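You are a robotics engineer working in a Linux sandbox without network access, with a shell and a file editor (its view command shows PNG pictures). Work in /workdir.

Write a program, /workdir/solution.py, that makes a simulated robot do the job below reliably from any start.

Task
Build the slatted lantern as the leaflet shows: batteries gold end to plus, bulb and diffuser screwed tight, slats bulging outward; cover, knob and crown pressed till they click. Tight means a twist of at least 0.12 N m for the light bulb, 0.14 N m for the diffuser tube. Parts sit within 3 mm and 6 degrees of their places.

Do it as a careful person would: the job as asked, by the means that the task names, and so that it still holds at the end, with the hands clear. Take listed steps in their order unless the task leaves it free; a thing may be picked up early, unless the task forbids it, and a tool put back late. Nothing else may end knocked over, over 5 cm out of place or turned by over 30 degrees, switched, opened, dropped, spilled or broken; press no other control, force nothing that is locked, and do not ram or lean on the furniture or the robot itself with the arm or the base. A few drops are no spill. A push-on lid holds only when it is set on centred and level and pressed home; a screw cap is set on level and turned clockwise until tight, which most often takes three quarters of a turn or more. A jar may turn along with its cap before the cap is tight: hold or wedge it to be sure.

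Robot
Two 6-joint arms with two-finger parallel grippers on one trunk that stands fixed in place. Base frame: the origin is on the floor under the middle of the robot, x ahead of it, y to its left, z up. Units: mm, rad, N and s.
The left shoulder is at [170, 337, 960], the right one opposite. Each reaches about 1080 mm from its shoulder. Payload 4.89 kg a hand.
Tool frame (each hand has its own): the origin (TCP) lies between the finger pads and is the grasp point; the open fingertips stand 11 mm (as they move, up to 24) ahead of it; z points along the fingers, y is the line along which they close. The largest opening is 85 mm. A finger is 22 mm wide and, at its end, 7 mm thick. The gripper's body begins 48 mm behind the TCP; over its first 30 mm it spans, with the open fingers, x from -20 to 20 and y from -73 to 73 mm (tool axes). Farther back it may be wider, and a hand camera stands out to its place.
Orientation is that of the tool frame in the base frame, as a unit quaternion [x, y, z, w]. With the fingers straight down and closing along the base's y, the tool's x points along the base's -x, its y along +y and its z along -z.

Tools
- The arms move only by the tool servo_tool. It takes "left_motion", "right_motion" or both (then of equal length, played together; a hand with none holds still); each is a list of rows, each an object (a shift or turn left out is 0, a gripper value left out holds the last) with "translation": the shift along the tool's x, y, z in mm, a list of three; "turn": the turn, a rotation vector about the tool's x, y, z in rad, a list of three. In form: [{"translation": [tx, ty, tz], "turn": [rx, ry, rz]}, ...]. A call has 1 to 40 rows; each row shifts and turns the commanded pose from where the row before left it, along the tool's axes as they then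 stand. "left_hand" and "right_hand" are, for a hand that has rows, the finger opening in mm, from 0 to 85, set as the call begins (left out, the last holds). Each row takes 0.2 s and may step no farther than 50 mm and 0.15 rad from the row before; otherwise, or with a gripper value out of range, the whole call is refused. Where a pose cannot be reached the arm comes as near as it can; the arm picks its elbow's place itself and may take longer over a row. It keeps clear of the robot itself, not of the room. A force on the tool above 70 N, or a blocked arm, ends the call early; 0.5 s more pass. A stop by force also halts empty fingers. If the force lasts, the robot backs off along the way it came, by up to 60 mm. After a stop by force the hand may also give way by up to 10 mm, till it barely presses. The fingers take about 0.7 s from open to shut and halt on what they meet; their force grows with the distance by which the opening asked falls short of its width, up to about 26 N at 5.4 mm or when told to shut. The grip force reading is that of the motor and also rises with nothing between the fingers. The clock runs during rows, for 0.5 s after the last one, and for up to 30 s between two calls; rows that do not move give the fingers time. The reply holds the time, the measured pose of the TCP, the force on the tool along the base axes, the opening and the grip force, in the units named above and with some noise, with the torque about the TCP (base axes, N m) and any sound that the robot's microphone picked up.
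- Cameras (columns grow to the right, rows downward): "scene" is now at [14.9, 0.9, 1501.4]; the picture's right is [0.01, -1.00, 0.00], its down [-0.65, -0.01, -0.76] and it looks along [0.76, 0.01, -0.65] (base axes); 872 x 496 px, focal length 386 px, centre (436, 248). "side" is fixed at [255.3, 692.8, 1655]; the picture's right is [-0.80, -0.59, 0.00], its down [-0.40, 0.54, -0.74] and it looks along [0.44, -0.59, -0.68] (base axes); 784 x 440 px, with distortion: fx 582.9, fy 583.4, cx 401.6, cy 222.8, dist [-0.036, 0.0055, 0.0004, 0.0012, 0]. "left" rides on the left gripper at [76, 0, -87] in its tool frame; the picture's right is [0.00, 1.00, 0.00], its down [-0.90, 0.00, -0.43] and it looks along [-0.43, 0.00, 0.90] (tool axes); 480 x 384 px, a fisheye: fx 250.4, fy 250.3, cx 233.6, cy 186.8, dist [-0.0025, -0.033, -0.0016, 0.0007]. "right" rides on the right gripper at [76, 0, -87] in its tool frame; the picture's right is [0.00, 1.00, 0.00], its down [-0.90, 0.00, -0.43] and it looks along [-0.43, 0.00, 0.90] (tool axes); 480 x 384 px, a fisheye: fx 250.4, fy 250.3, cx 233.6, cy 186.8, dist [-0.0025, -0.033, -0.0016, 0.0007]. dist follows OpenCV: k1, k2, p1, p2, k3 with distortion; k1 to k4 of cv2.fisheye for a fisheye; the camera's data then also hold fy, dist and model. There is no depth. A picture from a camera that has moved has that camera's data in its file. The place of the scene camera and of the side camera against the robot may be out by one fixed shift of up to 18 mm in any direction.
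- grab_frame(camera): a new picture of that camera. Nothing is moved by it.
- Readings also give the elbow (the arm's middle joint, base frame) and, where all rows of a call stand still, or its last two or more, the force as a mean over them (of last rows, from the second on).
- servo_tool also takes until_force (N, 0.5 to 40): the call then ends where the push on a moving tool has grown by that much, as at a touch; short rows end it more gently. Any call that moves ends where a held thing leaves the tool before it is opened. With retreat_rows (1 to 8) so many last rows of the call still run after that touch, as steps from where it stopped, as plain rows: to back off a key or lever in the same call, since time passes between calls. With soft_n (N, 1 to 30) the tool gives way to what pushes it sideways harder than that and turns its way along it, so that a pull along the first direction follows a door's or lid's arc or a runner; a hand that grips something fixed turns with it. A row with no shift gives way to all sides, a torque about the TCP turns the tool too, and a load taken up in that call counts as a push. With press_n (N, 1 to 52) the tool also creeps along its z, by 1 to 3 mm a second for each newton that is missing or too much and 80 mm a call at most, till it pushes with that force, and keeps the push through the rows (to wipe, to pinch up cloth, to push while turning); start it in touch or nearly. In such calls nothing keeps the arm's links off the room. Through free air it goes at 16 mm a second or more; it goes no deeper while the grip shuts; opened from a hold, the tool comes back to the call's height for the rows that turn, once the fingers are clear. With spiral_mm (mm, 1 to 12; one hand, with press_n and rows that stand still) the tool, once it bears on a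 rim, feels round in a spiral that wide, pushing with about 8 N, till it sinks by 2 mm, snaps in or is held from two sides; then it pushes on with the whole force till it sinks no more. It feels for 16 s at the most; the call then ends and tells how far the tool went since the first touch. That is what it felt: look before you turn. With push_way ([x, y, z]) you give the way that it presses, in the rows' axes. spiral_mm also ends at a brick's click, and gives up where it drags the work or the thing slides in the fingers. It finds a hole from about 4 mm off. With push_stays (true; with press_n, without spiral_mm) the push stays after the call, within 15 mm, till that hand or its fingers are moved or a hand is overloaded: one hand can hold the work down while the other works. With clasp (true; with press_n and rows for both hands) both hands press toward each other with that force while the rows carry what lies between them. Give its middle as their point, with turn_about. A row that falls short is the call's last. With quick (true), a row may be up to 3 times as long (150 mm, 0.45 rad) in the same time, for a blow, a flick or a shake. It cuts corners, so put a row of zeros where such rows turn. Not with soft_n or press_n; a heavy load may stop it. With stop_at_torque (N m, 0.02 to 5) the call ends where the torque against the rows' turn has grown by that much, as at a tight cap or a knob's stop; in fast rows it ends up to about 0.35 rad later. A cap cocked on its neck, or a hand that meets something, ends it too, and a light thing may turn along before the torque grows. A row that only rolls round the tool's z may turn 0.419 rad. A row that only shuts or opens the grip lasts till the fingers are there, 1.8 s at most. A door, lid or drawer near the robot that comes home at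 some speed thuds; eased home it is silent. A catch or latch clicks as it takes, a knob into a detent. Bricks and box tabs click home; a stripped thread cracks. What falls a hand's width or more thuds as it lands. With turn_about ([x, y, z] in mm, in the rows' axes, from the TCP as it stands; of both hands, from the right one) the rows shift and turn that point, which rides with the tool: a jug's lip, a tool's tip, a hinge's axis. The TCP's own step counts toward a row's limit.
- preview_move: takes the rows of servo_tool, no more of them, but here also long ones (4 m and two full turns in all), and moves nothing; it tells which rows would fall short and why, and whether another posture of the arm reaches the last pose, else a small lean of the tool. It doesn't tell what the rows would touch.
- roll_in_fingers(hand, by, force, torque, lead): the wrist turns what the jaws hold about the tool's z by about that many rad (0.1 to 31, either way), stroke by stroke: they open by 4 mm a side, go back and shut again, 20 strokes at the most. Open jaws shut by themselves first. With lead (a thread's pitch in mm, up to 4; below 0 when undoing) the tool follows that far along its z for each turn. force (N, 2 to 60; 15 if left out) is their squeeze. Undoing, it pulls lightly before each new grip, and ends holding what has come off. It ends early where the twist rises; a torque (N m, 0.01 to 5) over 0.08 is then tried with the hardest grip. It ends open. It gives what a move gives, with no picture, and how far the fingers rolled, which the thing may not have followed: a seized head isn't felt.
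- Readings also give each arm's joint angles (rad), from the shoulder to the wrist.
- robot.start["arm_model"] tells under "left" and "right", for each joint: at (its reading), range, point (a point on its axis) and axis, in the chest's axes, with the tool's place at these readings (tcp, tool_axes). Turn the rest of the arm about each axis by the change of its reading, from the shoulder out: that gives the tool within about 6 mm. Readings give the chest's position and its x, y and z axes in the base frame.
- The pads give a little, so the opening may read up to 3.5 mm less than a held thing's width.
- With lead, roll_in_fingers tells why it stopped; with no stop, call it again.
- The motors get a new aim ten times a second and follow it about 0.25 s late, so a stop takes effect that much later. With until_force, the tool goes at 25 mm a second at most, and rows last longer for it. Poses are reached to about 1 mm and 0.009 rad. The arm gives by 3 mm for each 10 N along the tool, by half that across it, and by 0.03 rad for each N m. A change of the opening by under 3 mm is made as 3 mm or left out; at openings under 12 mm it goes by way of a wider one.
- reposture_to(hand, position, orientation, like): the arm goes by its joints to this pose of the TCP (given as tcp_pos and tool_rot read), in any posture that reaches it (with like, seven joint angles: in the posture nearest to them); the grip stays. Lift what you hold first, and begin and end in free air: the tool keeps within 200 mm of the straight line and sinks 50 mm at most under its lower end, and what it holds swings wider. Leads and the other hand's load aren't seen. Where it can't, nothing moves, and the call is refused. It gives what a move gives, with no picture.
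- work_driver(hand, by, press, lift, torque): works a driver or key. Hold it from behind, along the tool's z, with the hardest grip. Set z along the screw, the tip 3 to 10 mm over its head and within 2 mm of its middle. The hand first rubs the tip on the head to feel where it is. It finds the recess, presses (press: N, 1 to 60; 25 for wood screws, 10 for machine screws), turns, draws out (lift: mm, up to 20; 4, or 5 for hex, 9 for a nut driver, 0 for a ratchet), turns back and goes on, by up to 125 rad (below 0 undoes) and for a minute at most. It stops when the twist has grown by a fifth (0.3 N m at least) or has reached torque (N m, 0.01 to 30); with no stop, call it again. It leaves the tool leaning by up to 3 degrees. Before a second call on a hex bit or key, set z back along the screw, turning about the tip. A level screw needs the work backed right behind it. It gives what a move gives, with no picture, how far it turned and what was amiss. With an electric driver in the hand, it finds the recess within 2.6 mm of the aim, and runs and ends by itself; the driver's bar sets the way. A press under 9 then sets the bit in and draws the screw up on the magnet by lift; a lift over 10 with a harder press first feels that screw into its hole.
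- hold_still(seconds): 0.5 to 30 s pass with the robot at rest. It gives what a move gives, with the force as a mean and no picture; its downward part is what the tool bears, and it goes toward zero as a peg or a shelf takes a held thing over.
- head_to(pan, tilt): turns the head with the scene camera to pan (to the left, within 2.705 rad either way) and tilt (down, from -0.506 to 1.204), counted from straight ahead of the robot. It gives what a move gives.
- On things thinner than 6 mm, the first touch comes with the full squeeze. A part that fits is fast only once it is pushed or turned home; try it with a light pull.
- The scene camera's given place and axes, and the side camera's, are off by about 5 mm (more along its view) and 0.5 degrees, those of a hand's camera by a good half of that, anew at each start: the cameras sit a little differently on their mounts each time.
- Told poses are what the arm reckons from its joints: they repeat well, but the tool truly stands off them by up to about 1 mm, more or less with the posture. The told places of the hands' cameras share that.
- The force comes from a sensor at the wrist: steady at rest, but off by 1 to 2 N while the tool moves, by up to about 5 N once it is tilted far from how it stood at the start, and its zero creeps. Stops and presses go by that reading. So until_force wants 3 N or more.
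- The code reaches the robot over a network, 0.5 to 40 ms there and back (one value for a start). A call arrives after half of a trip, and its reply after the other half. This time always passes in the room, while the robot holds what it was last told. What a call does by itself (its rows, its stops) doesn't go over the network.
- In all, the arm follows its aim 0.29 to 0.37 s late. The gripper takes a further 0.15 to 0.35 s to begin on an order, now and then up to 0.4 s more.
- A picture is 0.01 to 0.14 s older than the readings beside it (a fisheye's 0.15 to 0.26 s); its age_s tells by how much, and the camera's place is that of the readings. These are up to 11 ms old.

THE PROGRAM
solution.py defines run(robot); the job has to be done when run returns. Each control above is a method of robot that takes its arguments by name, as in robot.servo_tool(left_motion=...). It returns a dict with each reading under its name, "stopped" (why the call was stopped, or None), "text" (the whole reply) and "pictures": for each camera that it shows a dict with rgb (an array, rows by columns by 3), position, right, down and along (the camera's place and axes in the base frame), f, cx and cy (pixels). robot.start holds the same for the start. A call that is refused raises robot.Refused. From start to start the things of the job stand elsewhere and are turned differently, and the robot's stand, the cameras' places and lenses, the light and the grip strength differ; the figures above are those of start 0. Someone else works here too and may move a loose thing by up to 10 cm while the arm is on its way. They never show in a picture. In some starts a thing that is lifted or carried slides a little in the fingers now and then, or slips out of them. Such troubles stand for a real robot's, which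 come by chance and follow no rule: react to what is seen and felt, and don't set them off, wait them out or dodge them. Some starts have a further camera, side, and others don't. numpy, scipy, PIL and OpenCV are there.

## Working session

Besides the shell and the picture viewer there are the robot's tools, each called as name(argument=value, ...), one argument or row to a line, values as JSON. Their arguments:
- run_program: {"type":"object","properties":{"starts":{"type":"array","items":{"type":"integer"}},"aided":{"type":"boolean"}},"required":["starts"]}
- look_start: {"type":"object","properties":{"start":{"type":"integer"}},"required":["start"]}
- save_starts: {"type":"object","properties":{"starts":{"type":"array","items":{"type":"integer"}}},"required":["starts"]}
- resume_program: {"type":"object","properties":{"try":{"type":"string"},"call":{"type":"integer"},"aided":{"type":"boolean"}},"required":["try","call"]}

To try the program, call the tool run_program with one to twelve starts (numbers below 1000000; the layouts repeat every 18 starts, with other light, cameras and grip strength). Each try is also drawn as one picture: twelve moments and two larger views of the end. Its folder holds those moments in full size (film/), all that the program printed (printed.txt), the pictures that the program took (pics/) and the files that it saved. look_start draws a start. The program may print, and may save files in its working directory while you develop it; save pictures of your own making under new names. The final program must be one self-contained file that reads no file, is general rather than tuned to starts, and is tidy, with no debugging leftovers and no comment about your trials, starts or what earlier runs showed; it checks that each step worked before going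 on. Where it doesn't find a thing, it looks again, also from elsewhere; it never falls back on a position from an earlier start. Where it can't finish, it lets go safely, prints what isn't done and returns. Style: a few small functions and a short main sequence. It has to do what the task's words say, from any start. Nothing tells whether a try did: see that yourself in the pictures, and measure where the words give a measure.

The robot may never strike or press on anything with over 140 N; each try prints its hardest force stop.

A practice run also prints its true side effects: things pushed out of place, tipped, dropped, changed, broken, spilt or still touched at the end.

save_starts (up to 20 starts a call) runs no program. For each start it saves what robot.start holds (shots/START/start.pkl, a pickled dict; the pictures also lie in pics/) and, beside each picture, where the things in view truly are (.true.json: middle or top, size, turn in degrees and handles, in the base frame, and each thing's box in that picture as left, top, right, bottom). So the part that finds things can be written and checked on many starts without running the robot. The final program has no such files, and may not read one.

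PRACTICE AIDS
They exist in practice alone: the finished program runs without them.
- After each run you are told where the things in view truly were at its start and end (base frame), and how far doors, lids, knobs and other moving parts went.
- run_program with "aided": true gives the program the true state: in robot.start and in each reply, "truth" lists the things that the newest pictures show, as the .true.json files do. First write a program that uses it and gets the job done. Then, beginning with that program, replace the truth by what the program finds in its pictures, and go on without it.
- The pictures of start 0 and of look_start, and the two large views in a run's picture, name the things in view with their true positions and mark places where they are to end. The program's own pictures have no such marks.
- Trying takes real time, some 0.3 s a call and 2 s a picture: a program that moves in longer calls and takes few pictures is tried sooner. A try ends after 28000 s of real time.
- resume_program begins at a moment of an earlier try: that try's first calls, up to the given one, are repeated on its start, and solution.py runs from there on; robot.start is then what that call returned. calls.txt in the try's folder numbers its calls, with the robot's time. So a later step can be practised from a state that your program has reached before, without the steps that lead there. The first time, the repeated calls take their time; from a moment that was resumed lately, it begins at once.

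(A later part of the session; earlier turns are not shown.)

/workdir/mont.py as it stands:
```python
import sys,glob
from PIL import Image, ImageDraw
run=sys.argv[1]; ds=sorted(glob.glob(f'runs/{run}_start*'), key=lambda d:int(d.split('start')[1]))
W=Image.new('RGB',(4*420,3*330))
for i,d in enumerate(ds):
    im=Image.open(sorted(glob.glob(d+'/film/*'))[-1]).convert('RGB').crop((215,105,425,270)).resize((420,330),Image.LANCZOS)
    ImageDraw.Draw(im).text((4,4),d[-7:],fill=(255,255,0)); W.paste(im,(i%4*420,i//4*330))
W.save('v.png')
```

run_program(
  starts=[93,94,95,96,97,98,99,100,101,102,103,104],
)

```text
start 93: the program ran to its end; ended at 1796 s after 960 calls; force stops 0; side effects: none; picture: runs/035_start93/film.png
truly, at the start (base frame, mm): lantern base middle [891.0, 52.0, 773.0], turned -93.0 degrees; pale slat middle [923.0, 373.0, 816.0], turned 178.0 degrees; dark slat middle [918.0, 244.0, 816.0], turned 178.0 degrees; pale slat middle [922.0, 332.0, 816.0], turned 178.0 degrees; dark slat middle [916.0, 200.0, 816.0], turned 178.0 degrees; pale slat middle [920.0, 288.0, 816.0], turned 178.0 degrees; dark slat middle [824.0, 378.0, 816.0], turned 178.0 degrees; pale slat middle [820.0, 290.0, 816.0], turned 178.0 degrees; dark slat middle [822.0, 336.0, 816.0], turned 178.0 degrees; pale slat middle [816.0, 204.0, 816.0], turned 178.0 degrees; dark slat middle [818.0, 246.0, 816.0], turned 178.0 degrees; reflector ring middle [843.0, -130.0, 750.0], turned -90.0 degrees; lantern battery middle [829.0, -314.0, 751.0], turned -90.0 degrees; lantern battery middle [779.0, -314.0, 751.0], turned -90.0 degrees; battery cover middle [830.0, -205.0, 754.0], turned 87.0 degrees; dimmer knob middle [780.0, -130.0, 752.0],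 turned -90.0 degrees
truly, at the end (base frame, mm): lantern base middle [772.0, 52.0, 772.0], turned -89.0 degrees; pale slat middle [748.0, 15.0, 830.0], turned -143.0 degrees; dark slat middle [778.0, 112.0, 831.0], turned 109.0 degrees; pale slat middle [747.0, 89.0, 830.0], turned 145.0 degrees; dark slat middle [849.0, 90.0, 831.0], turned 37.0 degrees; pale slat middle [819.0, -7.0, 831.0], turned -71.0 degrees; dark slat middle [736.0, 52.0, 830.0], turned -179.0 degrees; pale slat middle [818.0, 113.0, 831.0], turned 73.0 degrees; dark slat middle [780.0, -8.0, 831.0], turned -107.0 degrees; pale slat middle [862.0, 53.0, 832.0], turned 0.0 degrees; dark slat middle [850.0, 16.0, 831.0], turned -35.0 degrees; reflector ring middle [799.0, 53.0, 793.0], turned -90.0 degrees; lantern battery middle [699.0, 80.0, 766.0], turned -89.0 degrees; lantern battery middle [681.0, 80.0, 766.0], turned -89.0 degrees; battery cover middle [690.0, 80.0, 768.0], turned 91.0 degrees; dimmer knob middle [691.0, 2.0, 767.0], turned 1.0 degrees

start 94: the program ran to its end; ended at 1735 s after 968 calls; force stops 0; side effects: none; picture: runs/035_start94/film.png
truly, at the start (base frame, mm): lantern base middle [844.0, 10.0, 773.0], turned -86.0 degrees; pale slat middle [879.0, 327.0, 816.0], turned 180.0 degrees; dark slat middle [879.0, 197.0, 816.0], turned -180.0 degrees; pale slat middle [879.0, 285.0, 816.0], turned -180.0 degrees; dark slat middle [879.0, 153.0, 816.0], turned -180.0 degrees; pale slat middle [879.0, 241.0, 816.0], turned -180.0 degrees; dark slat middle [779.0, 327.0, 816.0], turned 180.0 degrees; pale slat middle [779.0, 239.0, 816.0], turned 180.0 degrees; dark slat middle [779.0, 285.0, 816.0], turned -180.0 degrees;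 pale slat middle [779.0, 153.0, 816.0], turned -180.0 degrees; dark slat middle [779.0, 195.0, 816.0], turned 180.0 degrees; reflector ring middle [795.0, -188.0, 750.0], turned -90.0 degrees; lantern battery middle [782.0, -372.0, 751.0], turned -90.0 degrees; lantern battery middle [732.0, -372.0, 751.0], turned -90.0 degrees; battery cover middle [772.0, -278.0, 754.0], turned 146.0 degrees; dimmer knob middle [732.0, -188.0, 752.0], turned -90.0 degrees
truly, at the end (base frame, mm): lantern base middle [762.0, 11.0, 773.0], turned -90.0 degrees; pale slat middle [739.0, -26.0, 831.0], turned -143.0 degrees; dark slat middle [770.0, 71.0, 831.0], turned 109.0 degrees; pale slat middle [739.0, 48.0, 831.0], turned 144.0 degrees; dark slat middle [840.0, 49.0, 831.0], turned 37.0 degrees; pale slat middle [810.0, -48.0, 831.0], turned -72.0 degrees; dark slat middle [727.0, 11.0, 831.0], turned -180.0 degrees; pale slat middle [809.0, 72.0, 831.0], turned 73.0 degrees; dark slat middle [773.0, -49.0, 832.0], turned -108.0 degrees; pale slat middle [853.0, 12.0, 831.0], turned 0.0 degrees; dark slat middle [841.0, -25.0, 831.0], turned -36.0 degrees; reflector ring middle [790.0, 12.0, 794.0], turned -90.0 degrees; lantern battery middle [690.0, 39.0, 768.0], turned -89.0 degrees; lantern battery middle [672.0, 39.0, 768.0], turned -89.0 degrees; battery cover middle [681.0, 39.0, 770.0], turned 90.0 degrees; dimmer knob middle [681.0, -39.0, 769.0], turned 1.0 degrees
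fit_battery: the battery is not where it was seen

start 95: the program ran to its end; ended at 1774 s after 931 calls; force stops 0; side effects: none; picture: runs/035_start95/film.png
truly, at the start (base frame, mm): lantern base middle [784.0, -6.0, 773.0], turned 90.0 degrees; pale slat middle [836.0, 327.0, 816.0], turned -175.0 degrees; dark slat middle [848.0, 198.0, 816.0], turned -175.0 degrees; pale slat middle [840.0, 286.0, 816.0], turned -175.0 degrees; dark slat middle [852.0, 155.0, 816.0], turned -175.0 degrees; pale slat middle [844.0, 242.0, 816.0], turned -175.0 degrees; dark slat middle [737.0, 318.0, 816.0], turned -175.0 degrees; pale slat middle [744.0, 231.0, 816.0], turned -175.0 degrees; dark slat middle [740.0, 277.0, 816.0], turned -175.0 degrees; pale slat middle [752.0, 146.0, 816.0], turned -175.0 degrees; dark slat middle [748.0, 187.0, 816.0], turned -175.0 degrees; reflector ring middle [793.0, -180.0, 750.0], turned -90.0 degrees; lantern battery middle [779.0, -364.0, 751.0], turned -90.0 degrees; lantern battery middle [729.0, -364.0, 751.0], turned -90.0 degrees; battery cover middle [735.0, -268.0, 754.0], turned -90.0 degrees; dimmer knob middle [730.0, -180.0, 752.0], turned -90.0 degrees
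truly, at the end (base frame, mm): lantern base middle [758.0, -2.0, 773.0], turned 92.0 degrees; pale slat middle [668.0, -6.0, 831.0], turned -178.0 degrees; dark slat middle [752.0, -62.0, 831.0], turned -70.0 degrees; pale slat middle [713.0, -64.0, 831.0], turned -106.0 degrees; dark slat middle [748.0, 58.0, 831.0], turned 74.0 degrees; pale slat middle [707.0, 55.0, 832.0], turned 110.0 degrees; dark slat middle [681.0, -42.0, 831.0], turned -142.0 degrees; pale slat middle [783.0, -39.0, 831.0], turned -34.0 degrees; dark slat middle [679.0, 33.0, 832.0], turned 146.0 degrees; pale slat middle [780.0, 36.0, 831.0], turned 38.0 degrees; dark slat middle [793.0, 1.0, 832.0], turned 2.0 degrees; reflector ring middle [730.0, -3.0, 794.0], turned -91.0 degrees; lantern battery middle [849.0, -28.0, 768.0], turned 93.0 degrees; lantern battery middle [831.0, -28.0, 768.0], turned 92.0 degrees; battery cover middle [840.0, -27.0, 770.0], turned -88.0 degrees; dimmer knob middle [837.0, 51.0, 769.0], turned 2.0 degrees

start 96: the program ran to its end; ended at 1738 s after 940 calls; force stops 0; side effects: none; picture: runs/035_start96/film.png
truly, at the start (base frame, mm): lantern base middle [875.0, 3.0, 773.0], turned -86.0 degrees; pale slat middle [909.0, 329.0, 816.0], turned 175.0 degrees; dark slat middle [899.0, 200.0, 816.0], turned 176.0 degrees; pale slat middle [906.0, 288.0, 816.0], turned 176.0 degrees; dark slat middle [896.0, 157.0, 816.0], turned 176.0 degrees; pale slat middle [903.0, 244.0, 816.0], turned 176.0 degrees; dark slat middle [810.0, 337.0, 816.0], turned 175.0 degrees; pale slat middle [803.0, 250.0, 816.0], turned 175.0 degrees; dark slat middle [806.0, 296.0, 816.0], turned 176.0 degrees; pale slat middle [796.0,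 164.0, 816.0], turned 176.0 degrees; dark slat middle [799.0, 206.0, 816.0], turned 175.0 degrees; reflector ring middle [843.0, -180.0, 750.0], turned -90.0 degrees; lantern battery middle [829.0, -364.0, 751.0], turned -90.0 degrees; lantern battery middle [779.0, -364.0, 751.0], turned -90.0 degrees; battery cover middle [785.0, -268.0, 754.0], turned -90.0 degrees; dimmer knob middle [780.0, -180.0, 752.0], turned -90.0 degrees
truly, at the end (base frame, mm): lantern base middle [754.0, 8.0, 772.0], turned -92.0 degrees; pale slat middle [727.0, -26.0, 830.0], turned -147.0 degrees; dark slat middle [764.0, 68.0, 831.0], turned 106.0 degrees; pale slat middle [732.0, 46.0, 830.0], turned 142.0 degrees; dark slat middle [833.0, 42.0, 832.0], turned 34.0 degrees; pale slat middle [797.0, -54.0, 831.0], turned -75.0 degrees; dark slat middle [718.0, 10.0, 830.0], turned 178.0 degrees; pale slat middle [803.0, 66.0, 831.0], turned 70.0 degrees; dark slat middle [759.0, -52.0, 830.0], turned -110.0 degrees; pale slat middle [843.0, 4.0, 832.0], turned -2.0 degrees; dark slat middle [830.0, -32.0, 831.0], turned -39.0 degrees; reflector ring middle [781.0, 7.0, 793.0], turned -91.0 degrees; lantern battery middle [683.0, 40.0, 766.0], turned -93.0 degrees; lantern battery middle [665.0, 41.0, 766.0], turned -92.0 degrees; battery cover middle [674.0, 40.0, 768.0], turned -92.0 degrees; dimmer knob middle [671.0, -38.0, 767.0], turned -2.0 degrees

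start 97: the program ran to its end; ended at 1772 s after 928 calls; force stops 0; side effects: none; picture: runs/035_start97/film.png
truly, at the start (base frame, mm): lantern base middle [782.0, 62.0, 773.0], turned -89.0 degrees; pale slat middle [855.0, 380.0, 816.0], turned -180.0 degrees; dark slat middle [856.0, 250.0, 816.0], turned -180.0 degrees; pale slat middle [855.0, 338.0, 816.0], turned -180.0 degrees; dark slat middle [856.0, 206.0, 816.0], turned -180.0 degrees; pale slat middle [856.0, 294.0, 816.0], turned -180.0 degrees; dark slat middle [755.0, 379.0, 816.0], turned -180.0 degrees; pale slat middle [756.0, 291.0, 816.0], turned -180.0 degrees; dark slat middle [755.0, 338.0, 816.0], turned -180.0 degrees; pale slat middle [756.0, 206.0, 816.0], turned -180.0 degrees; dark slat middle [756.0, 247.0, 816.0], turned -180.0 degrees; reflector ring middle [793.0, -130.0, 750.0], turned -90.0 degrees; lantern battery middle [779.0, -314.0, 751.0], turned -90.0 degrees; lantern battery middle [729.0, -314.0, 751.0], turned -90.0 degrees; battery cover middle [775.0, -201.0, 754.0], turned -7.0 degrees; dimmer knob middle [730.0, -130.0, 752.0], turned -90.0 degrees
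truly, at the end (base frame, mm): lantern base middle [763.0, 63.0, 773.0], turned -91.0 degrees; pale slat middle [740.0, 26.0, 831.0], turned -145.0 degrees; dark slat middle [773.0, 123.0, 831.0], turned 107.0 degrees; pale slat middle [741.0, 100.0, 831.0], turned 143.0 degrees; dark slat middle [843.0, 99.0, 831.0], turned 35.0 degrees; pale slat middle [810.0, 2.0, 831.0], turned -73.0 degrees; dark slat middle [728.0, 63.0, 831.0], turned 179.0 degrees; pale slat middle [812.0, 123.0, 831.0], turned 71.0 degrees; dark slat middle [770.0, 3.0, 832.0], turned -109.0 degrees; pale slat middle [855.0, 62.0, 831.0], turned -1.0 degrees; dark slat middle [842.0, 25.0, 831.0], turned -37.0 degrees; reflector ring middle [792.0, 63.0, 794.0], turned -92.0 degrees; lantern battery middle [692.0, 92.0, 768.0], turned -91.0 degrees; lantern battery middle [674.0, 93.0, 768.0], turned -90.0 degrees; battery cover middle [683.0, 92.0, 770.0], turned -91.0 degrees; dimmer knob middle [682.0, 14.0, 769.0], turned -1.0 degrees

start 98: the program ran to its end; ended at 1688 s after 882 calls; force stops 0; side effects: none; picture: runs/035_start98/film.png
truly, at the start (base frame, mm): lantern base middle [800.0, 1.0, 773.0], turned -86.0 degrees; pale slat middle [864.0, 322.0, 816.0], turned 174.0 degrees; dark slat middle [851.0, 194.0, 816.0], turned 174.0 degrees; pale slat middle [859.0, 281.0, 816.0], turned 174.0 degrees; dark slat middle [847.0, 150.0, 816.0], turned 174.0 degrees; pale slat middle [855.0, 238.0, 816.0], turned 174.0 degrees; dark slat middle [764.0, 332.0, 816.0], turned 174.0 degrees; pale slat middle [755.0, 245.0, 816.0], turned 174.0 degrees; dark slat middle [760.0, 291.0, 816.0], turned 174.0 degrees; pale slat middle [747.0, 160.0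, 816.0], turned 174.0 degrees; dark slat middle [751.0, 201.0, 816.0], turned 174.0 degrees; reflector ring middle [800.0, -182.0, 750.0], turned -89.0 degrees; lantern battery middle [789.0, -366.0, 751.0], turned -89.0 degrees; lantern battery middle [739.0, -367.0, 751.0], turned -89.0 degrees; battery cover middle [765.0, -259.0, 754.0], turned -14.0 degrees; dimmer knob middle [737.0, -183.0, 752.0], turned -89.0 degrees
truly, at the end (base frame, mm): lantern base middle [758.0, 3.0, 773.0], turned -89.0 degrees; pale slat middle [736.0, -35.0, 831.0], turned -143.0 degrees; dark slat middle [766.0, 63.0, 831.0], turned 109.0 degrees; pale slat middle [734.0, 40.0, 831.0], turned 144.0 degrees; dark slat middle [837.0, 41.0, 831.0], turned 37.0 degrees; pale slat middle [806.0, -57.0, 831.0], turned -71.0 degrees; dark slat middle [723.0, 2.0, 831.0], turned -179.0 degrees; pale slat middle [805.0, 63.0, 831.0], turned 73.0 degrees; dark slat middle [767.0, -57.0, 831.0], turned -107.0 degrees; pale slat middle [849.0, 4.0, 831.0], turned 1.0 degrees; dark slat middle [836.0, -35.0, 832.0], turned -35.0 degrees; reflector ring middle [786.0, 3.0, 794.0], turned -90.0 degrees; lantern battery middle [686.0, 31.0, 768.0], turned -90.0 degrees; lantern battery middle [668.0, 31.0, 768.0], turned -90.0 degrees; battery cover middle [677.0, 30.0, 770.0], turned -89.0 degrees; dimmer knob middle [677.0, -48.0, 769.0], turned 2.0 degrees

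start 99: the program ran to its end; ended at 1974 s after 1064 calls; force stops 0; side effects: none; picture: runs/035_start99/film.png
truly, at the start (base frame, mm): lantern base middle [818.0, -2.0, 773.0], turned -91.0 degrees; pale slat middle [874.0, 356.0, 816.0], turned -179.0 degrees; dark slat middle [877.0, 226.0, 816.0], turned -179.0 degrees; pale slat middle [875.0, 314.0, 816.0], turned -179.0 degrees; dark slat middle [878.0, 182.0, 816.0], turned -179.0 degrees; pale slat middle [876.0, 270.0, 816.0], turned -179.0 degrees; dark slat middle [774.0, 353.0, 816.0], turned -179.0 degrees; pale slat middle [776.0, 265.0, 816.0], turned -179.0 degrees; dark slat middle [775.0, 312.0, 816.0], turned -179.0 degrees; pale slat middle [778.0, 180.0, 816.0], turned -179.0 degrees; dark slat middle [777.0, 221.0, 816.0], turned -179.0 degrees; reflector ring middle [793.0, -180.0, 750.0], turned -90.0 degrees; lantern battery middle [779.0, -364.0, 751.0], turned -90.0 degrees; lantern battery middle [729.0, -364.0, 751.0], turned -90.0 degrees; battery cover middle [749.0, -265.0, 754.0], turned -54.0 degrees; dimmer knob middle [730.0, -180.0, 752.0], turned -90.0 degrees
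truly, at the end (base frame, mm): lantern base middle [755.0, -3.0, 773.0], turned -86.0 degrees; pale slat middle [735.0, -41.0, 831.0], turned -140.0 degrees; dark slat middle [758.0, 57.0, 832.0], turned 112.0 degrees; pale slat middle [730.0, 33.0, 831.0], turned 148.0 degrees; dark slat middle [832.0, 39.0, 831.0], turned 40.0 degrees; pale slat middle [806.0, -59.0, 831.0], turned -68.0 degrees; dark slat middle [720.0, -3.0, 832.0], turned -176.0 degrees; pale slat middle [799.0, 60.0, 831.0], turned 76.0 degrees; dark slat middle [768.0, -62.0, 831.0], turned -104.0 degrees; pale slat middle [846.0, 3.0, 831.0], turned 4.0 degrees; dark slat middle [836.0, -37.0, 832.0], turned -32.0 degrees; reflector ring middle [783.0, -1.0, 794.0], turned -91.0 degrees; lantern battery middle [681.0, 21.0, 768.0], turned -86.0 degrees; lantern battery middle [664.0, 20.0, 768.0], turned -86.0 degrees; battery cover middle [673.0, 20.0, 770.0], turned -87.0 degrees; dimmer knob middle [678.0, -58.0, 769.0], turned 4.0 degrees

start 100: the program ran to its end; ended at 1693 s after 914 calls; force stops 0; side effects: none; picture: runs/035_start100/film.png
truly, at the start (base frame, mm): lantern base middle [814.0, 60.0, 773.0], turned -91.0 degrees; pale slat middle [845.0, 394.0, 816.0], turned -172.0 degrees; dark slat middle [862.0, 266.0, 816.0], turned -172.0 degrees; pale slat middle [850.0, 353.0, 816.0], turned -172.0 degrees; dark slat middle [868.0, 222.0, 816.0], turned -172.0 degrees; pale slat middle [856.0, 309.0, 816.0], turned -172.0 degrees; dark slat middle [746.0, 380.0, 816.0], turned -172.0 degrees; pale slat middle [758.0, 293.0, 816.0], turned -172.0 degrees; dark slat middle [751.0, 339.0, 816.0], turned -172.0 degrees; pale slat middle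 [769.0, 208.0, 816.0], turned -172.0 degrees; dark slat middle [764.0, 249.0, 816.0], turned -172.0 degrees; reflector ring middle [792.0, -130.0, 750.0], turned -90.0 degrees; lantern battery middle [778.0, -314.0, 751.0], turned -90.0 degrees; lantern battery middle [728.0, -314.0, 751.0], turned -90.0 degrees; battery cover middle [734.0, -218.0, 754.0], turned -90.0 degrees; dimmer knob middle [729.0, -130.0, 752.0], turned -90.0 degrees
truly, at the end (base frame, mm): lantern base middle [764.0, 60.0, 773.0], turned -91.0 degrees; pale slat middle [738.0, 24.0, 832.0], turned -145.0 degrees; dark slat middle [773.0, 119.0, 831.0], turned 107.0 degrees; pale slat middle [742.0, 99.0, 832.0], turned 143.0 degrees; dark slat middle [844.0, 95.0, 831.0], turned 35.0 degrees; pale slat middle [808.0, -2.0, 832.0], turned -73.0 degrees; dark slat middle [728.0, 59.0, 832.0], turned 179.0 degrees; pale slat middle [813.0, 119.0, 831.0], turned 71.0 degrees; dark slat middle [772.0, -1.0, 832.0], turned -109.0 degrees; pale slat middle [854.0, 57.0, 831.0], turned -1.0 degrees; dark slat middle [841.0, 19.0, 832.0], turned -37.0 degrees; reflector ring middle [791.0, 59.0, 794.0], turned -91.0 degrees; lantern battery middle [692.0, 90.0, 768.0], turned -91.0 degrees; lantern battery middle [674.0, 91.0, 768.0], turned -91.0 degrees; battery cover middle [683.0, 90.0, 770.0], turned -91.0 degrees; dimmer knob middle [681.0, 12.0, 769.0], turned -2.0 degrees

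start 101: the program ran to its end; ended at 1727 s after 927 calls; force stops 0; side effects: none; picture: runs/035_start101/film.png
truly, at the start (base frame, mm): lantern base middle [737.0, 47.0, 773.0], turned -92.0 degrees; pale slat middle [752.0, 401.0, 816.0], turned -177.0 degrees; dark slat middle [758.0, 271.0, 816.0], turned -177.0 degrees; pale slat middle [754.0, 359.0, 816.0], turned -177.0 degrees; dark slat middle [760.0, 227.0, 816.0], turned -177.0 degrees; pale slat middle [756.0, 315.0, 816.0], turned -177.0 degrees; dark slat middle [652.0, 396.0, 816.0], turned -177.0 degrees; pale slat middle [657.0, 308.0, 816.0], turned -177.0 degrees; dark slat middle [654.0, 355.0, 816.0], turned -177.0 degrees; pale slat middle [661.0, 223.0, 816.0], turned -177.0 degrees; dark slat middle [659.0, 264.0, 816.0], turned -177.0 degrees; reflector ring middle [693.0, -130.0, 750.0], turned -90.0 degrees; lantern battery middle [679.0, -314.0, 751.0], turned -90.0 degrees; lantern battery middle [629.0, -314.0, 751.0], turned -90.0 degrees; battery cover middle [662.0, -224.0, 754.0], turned -56.0 degrees; dimmer knob middle [630.0, -130.0, 752.0], turned -90.0 degrees
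truly, at the end (base frame, mm): lantern base middle [737.0, 48.0, 773.0], turned -92.0 degrees; pale slat middle [713.0, 12.0, 831.0], turned -146.0 degrees; dark slat middle [815.0, 8.0, 831.0], turned -38.0 degrees; pale slat middle [715.0, 86.0, 831.0], turned 142.0 degrees; dark slat middle [817.0, 82.0, 831.0], turned 34.0 degrees; pale slat middle [787.0, 106.0, 831.0], turned 70.0 degrees; dark slat middle [702.0, 47.0, 832.0], turned 178.0 degrees; pale slat middle [781.0, -14.0, 832.0], turned -74.0 degrees; dark slat middle [743.0, -12.0, 831.0], turned -110.0 degrees; pale slat middle [828.0, 44.0, 831.0], turned -2.0 degrees; dark slat middle [749.0, 108.0, 832.0], turned 106.0 degrees; reflector ring middle [765.0, 47.0, 794.0], turned -90.0 degrees; lantern battery middle [666.0, 79.0, 768.0], turned -92.0 degrees; lantern battery middle [648.0, 80.0, 768.0], turned -92.0 degrees; battery cover middle [657.0, 79.0, 770.0], turned -92.0 degrees; dimmer knob middle [654.0, 1.0, 769.0], turned -1.0 degrees

start 102: the program ran to its end; ended at 1807 s after 948 calls; force stops 0; side effects: none; picture: runs/035_start102/film.png
truly, at the start (base frame, mm): lantern base middle [841.0, 60.0, 773.0], turned -87.0 degrees; pale slat middle [875.0, 383.0, 816.0], turned 173.0 degrees; dark slat middle [860.0, 254.0, 816.0], turned 173.0 degrees; pale slat middle [870.0, 342.0, 816.0], turned 173.0 degrees; dark slat middle [855.0, 211.0, 816.0], turned 173.0 degrees; pale slat middle [865.0, 298.0, 816.0], turned 173.0 degrees; dark slat middle [776.0, 394.0, 816.0], turned 173.0 degrees; pale slat middle [766.0, 307.0, 816.0], turned 173.0 degrees; dark slat middle [771.0, 353.0, 816.0], turned 173.0 degrees; pale slat middle [756.0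, 222.0, 816.0], turned 173.0 degrees; dark slat middle [761.0, 263.0, 816.0], turned 173.0 degrees; reflector ring middle [793.0, -130.0, 750.0], turned -90.0 degrees; lantern battery middle [779.0, -314.0, 751.0], turned -90.0 degrees; lantern battery middle [729.0, -314.0, 751.0], turned -90.0 degrees; battery cover middle [743.0, -236.0, 754.0], turned -173.0 degrees; dimmer knob middle [730.0, -130.0, 752.0], turned -90.0 degrees
truly, at the end (base frame, mm): lantern base middle [763.0, 60.0, 773.0], turned -86.0 degrees; pale slat middle [744.0, 20.0, 832.0], turned -140.0 degrees; dark slat middle [768.0, 120.0, 831.0], turned 112.0 degrees; pale slat middle [738.0, 95.0, 831.0], turned 148.0 degrees; dark slat middle [840.0, 103.0, 831.0], turned 40.0 degrees; pale slat middle [815.0, 3.0, 831.0], turned -68.0 degrees; dark slat middle [728.0, 55.0, 832.0], turned -176.0 degrees; pale slat middle [807.0, 123.0, 831.0], turned 76.0 degrees; dark slat middle [776.0, 1.0, 831.0], turned -104.0 degrees; pale slat middle [854.0, 66.0, 831.0], turned 4.0 degrees; dark slat middle [845.0, 29.0, 831.0], turned -32.0 degrees; reflector ring middle [791.0, 62.0, 794.0], turned -90.0 degrees; lantern battery middle [689.0, 83.0, 768.0], turned -86.0 degrees; lantern battery middle [672.0, 82.0, 768.0], turned -86.0 degrees; battery cover middle [681.0, 82.0, 770.0], turned -86.0 degrees; dimmer knob middle [686.0, 4.0, 769.0], turned 4.0 degrees

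start 103: the program ran to its end; ended at 1791 s after 901 calls; force stops 0; side effects: none; picture: runs/035_start103/film.png
truly, at the start (base frame, mm): lantern base middle [898.0, -36.0, 773.0], turned -91.0 degrees; pale slat middle [896.0, 300.0, 816.0], turned -173.0 degrees; dark slat middle [911.0, 172.0, 816.0], turned -173.0 degrees; pale slat middle [901.0, 259.0, 816.0], turned -173.0 degrees; dark slat middle [917.0, 128.0, 816.0], turned -173.0 degrees; pale slat middle [906.0, 216.0, 816.0], turned -173.0 degrees; dark slat middle [796.0, 288.0, 816.0], turned -173.0 degrees; pale slat middle [807.0, 201.0, 816.0], turned -173.0 degrees; dark slat middle [801.0, 247.0, 816.0], turned -173.0 degrees; pale slat middle [817.0, 116.0, 816.0], turned -173.0 degrees; dark slat middle [812.0, 157.0, 816.0], turned -173.0 degrees; reflector ring middle [845.0, -224.0, 750.0], turned -90.0 degrees; lantern battery middle [830.0, -408.0, 751.0], turned -90.0 degrees; lantern battery middle [780.0, -408.0, 751.0], turned -90.0 degrees; battery cover middle [787.0, -311.0, 754.0], turned -90.0 degrees; dimmer knob middle [782.0, -223.0, 752.0], turned -90.0 degrees
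truly, at the end (base frame, mm): lantern base middle [731.0, -36.0, 772.0], turned -92.0 degrees; pale slat middle [705.0, -71.0, 830.0], turned -146.0 degrees; dark slat middle [740.0, 23.0, 830.0], turned 106.0 degrees; pale slat middle [707.0, 0.0, 830.0], turned 142.0 degrees; dark slat middle [807.0, -77.0, 831.0], turned -38.0 degrees; pale slat middle [774.0, -98.0, 831.0], turned -74.0 degrees; dark slat middle [695.0, -36.0, 830.0], turned 178.0 degrees; pale slat middle [778.0, 23.0, 831.0], turned 70.0 degrees; dark slat middle [737.0, -96.0, 830.0], turned -110.0 degrees; pale slat middle [821.0, -39.0, 832.0], turned -2.0 degrees; dark slat middle [810.0, -1.0, 831.0], turned 34.0 degrees; reflector ring middle [759.0, -36.0, 793.0], turned -93.0 degrees; lantern battery middle [660.0, -6.0, 765.0], turned -92.0 degrees; lantern battery middle [642.0, -5.0, 765.0], turned -91.0 degrees; battery cover middle [651.0, -6.0, 768.0], turned -92.0 degrees; dimmer knob middle [649.0, -84.0, 766.0], turned -3.0 degrees

start 104: the program ran to its end; ended at 1848 s after 1009 calls; force stops 0; side effects: none; picture: runs/035_start104/film.png
truly, at the start (base frame, mm): lantern base middle [795.0, 40.0, 773.0], turned -90.0 degrees; pale slat middle [819.0, 397.0, 816.0], turned 177.0 degrees; dark slat middle [813.0, 267.0, 816.0], turned 177.0 degrees; pale slat middle [817.0, 355.0, 816.0], turned 177.0 degrees; dark slat middle [811.0, 223.0, 816.0], turned 177.0 degrees; pale slat middle [815.0, 311.0, 816.0], turned 177.0 degrees; dark slat middle [719.0, 401.0, 816.0], turned 177.0 degrees; pale slat middle [715.0, 313.0, 816.0], turned 177.0 degrees; dark slat middle [717.0, 360.0, 816.0], turned 177.0 degrees; pale slat middle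 [711.0, 228.0, 816.0], turned 177.0 degrees; dark slat middle [713.0, 269.0, 816.0], turned 177.0 degrees; reflector ring middle [743.0, -130.0, 750.0], turned -90.0 degrees; lantern battery middle [729.0, -314.0, 751.0], turned -90.0 degrees; lantern battery middle [679.0, -314.0, 751.0], turned -90.0 degrees; battery cover middle [704.0, -204.0, 754.0], turned 14.0 degrees; dimmer knob middle [680.0, -130.0, 752.0], turned -90.0 degrees
truly, at the end (base frame, mm): lantern base middle [776.0, 39.0, 773.0], turned -90.0 degrees; pale slat middle [753.0, 2.0, 831.0], turned -144.0 degrees; dark slat middle [855.0, 2.0, 831.0], turned -36.0 degrees; pale slat middle [754.0, 76.0, 831.0], turned 144.0 degrees; dark slat middle [855.0, 75.0, 831.0], turned 36.0 degrees; pale slat middle [824.0, 99.0, 831.0], turned 72.0 degrees; dark slat middle [742.0, 39.0, 831.0], turned 180.0 degrees; pale slat middle [824.0, -22.0, 831.0], turned -72.0 degrees; dark slat middle [783.0, -21.0, 832.0], turned -108.0 degrees; pale slat middle [867.0, 38.0, 831.0], turned 0.0 degrees; dark slat middle [783.0, 98.0, 832.0], turned 108.0 degrees; reflector ring middle [805.0, 39.0, 794.0], turned -92.0 degrees; lantern battery middle [704.0, 68.0, 768.0], turned -91.0 degrees; lantern battery middle [687.0, 68.0, 768.0], turned -90.0 degrees; battery cover middle [695.0, 67.0, 770.0], turned 90.0 degrees; dimmer knob middle [695.0, -11.0, 769.0], turned -18.0 degrees
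```

```bash
cd /workdir; cmp solution.py final_v8.py && cmp solution.py runs/035_start104/solution.py && cmp solution.py runs/034_start81/solution.py && echo same; python3 mont.py 035; for s in $(seq 93 104); do echo $s $(cat runs/035_start$s/printed.txt | tr '\n' '|'); done; for s in 99 104; do echo "== $s"; grep -v servo_tool runs/035_start$s/calls.txt | awk '{printf "%s:%d%s ", $1,$2,($4=="grab_frame"?"":"R")}' | cut -c1-1300; echo; done
```

```text
same
93
94 fit_battery: the battery is not where it was seen|
95
96
97
98
99
100
101
102
103
104
== 99
4:5 6:7 8:9 10:13 12:17 14:20 16:23 19:28 21:30 23:32 26:39 28:41 30:44 32:47 34:51 36:55 38:57 41:62 43:64 45:66 47:72 54:85 62:100 65:103 83:141 90:149 96:162 103:170 118:201 125:209 135:227 142:234 169:286 176:298 182:313 189:320 221:377 232:394 235:397 241:404 251:422 256:427 278:468 285:476 295:494 302:502 319:601R 320:628R 325:648R 342:672 350:681 360:702 366:708 387:808R 392:830R 410:859 417:866 423:883 427:887 448:933 455:941 465:962 469:966 492:1007 499:1015 508:1037 515:1045 540:1094 545:1099 551:1114 555:1117 582:1168 585:1170 596:1196 603:1204 741:1409 748:1417 777:1471 785:1481 792:1498 799:1505 823:1554 828:1559 835:1579 842:1586 870:1640 877:1648 887:1668 894:1675 922:1727 929:1735 941:1762 948:1770 976:1822 983:1829 989:1844 996:1852 1021:1903 1023:1905 1025:1908 1032:1916 1042:1936 1047:1941 

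== 104
4:5 6:6 8:9 10:13 12:16 14:20 16:22 19:28 21:30 23:32 26:38 28:40 30:43 32:46 34:50 36:54 38:56 41:61 43:63 45:65 47:71 51:75 61:93 64:95 80:129 88:139 99:158 106:165 125:200 132:208 139:222 143:225 171:276 178:284 185:300 192:307 284:465 295:481 298:485 305:493 315:509 323:518 345:558 350:563 360:582 367:589 388:690R 389:708R 394:730R 411:755 415:759 425:779 431:785 447:877R 452:897R 470:926 476:933 484:952 491:959 517:1011 525:1020 531:1036 538:1043 565:1095 573:1103 584:1127 591:1134 616:1185 623:1192 633:1212 640:1219 664:1260 671:1268 682:1290 686:1293 728:1363 735:1370 743:1389 750:1396 774:1444 781:1452 792:1476 799:1484 826:1536 832:1542 840:1559 845:1563 870:1611 877:1618 888:1641 895:1649 918:1694 925:1702 935:1721 940:1726 965:1776 967:1777 969:1781 976:1789 985:1807 992:1814 
```

View /workdir/v.png

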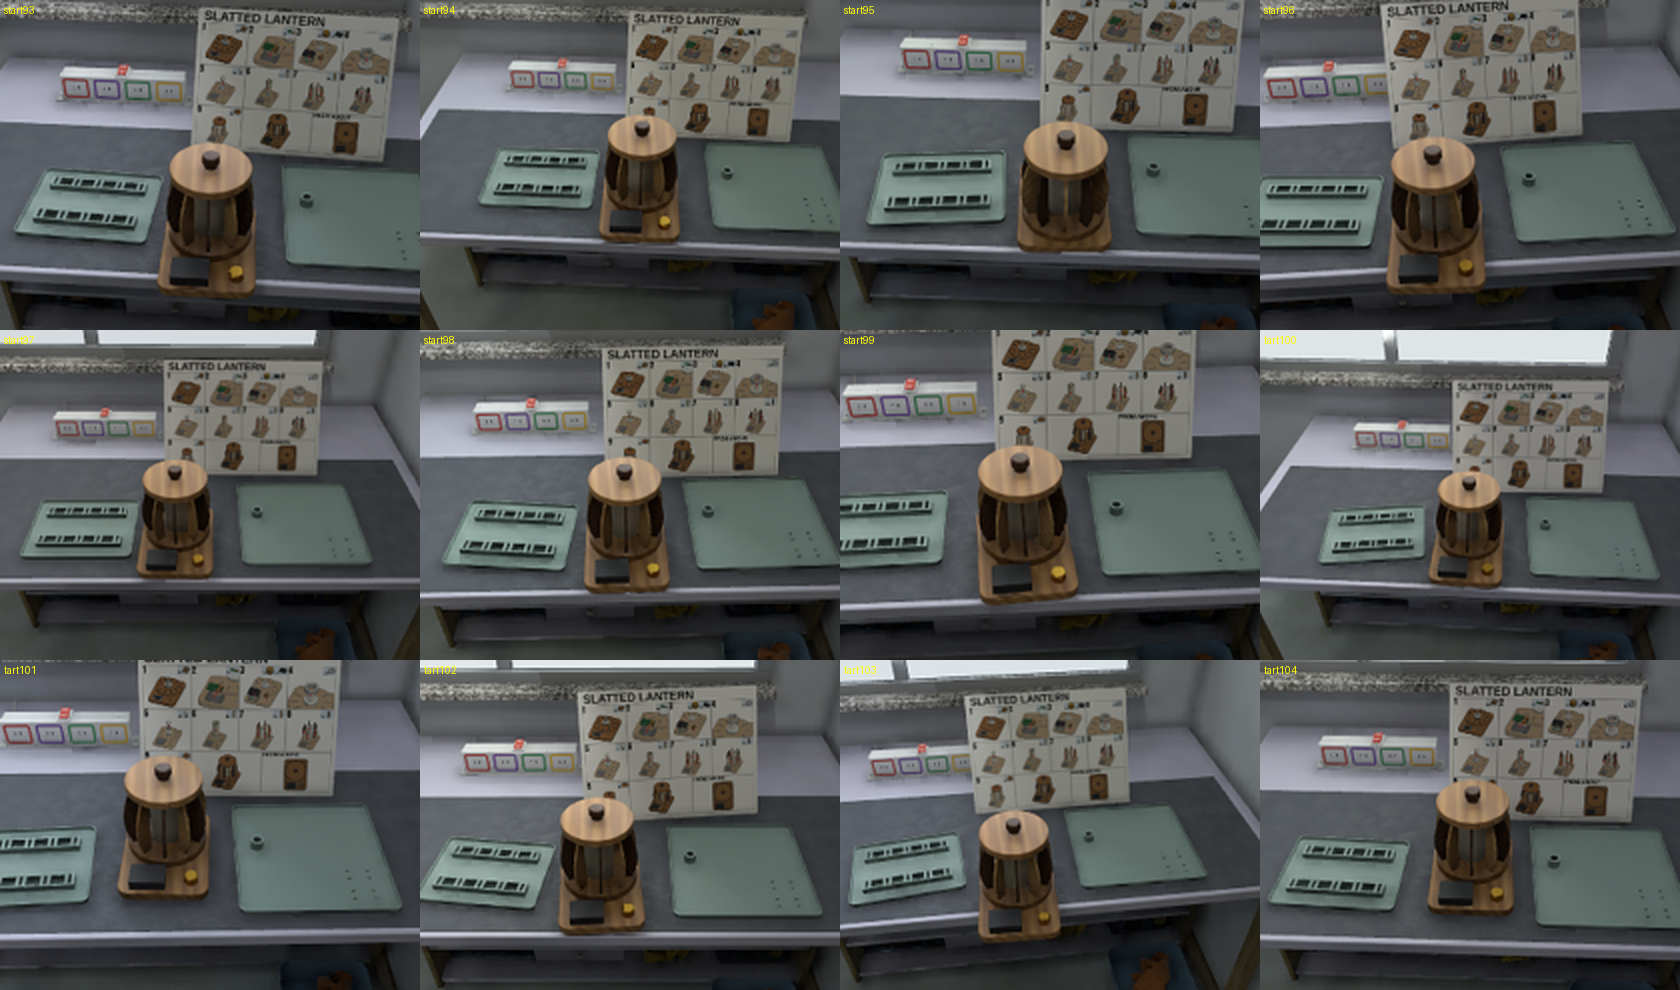

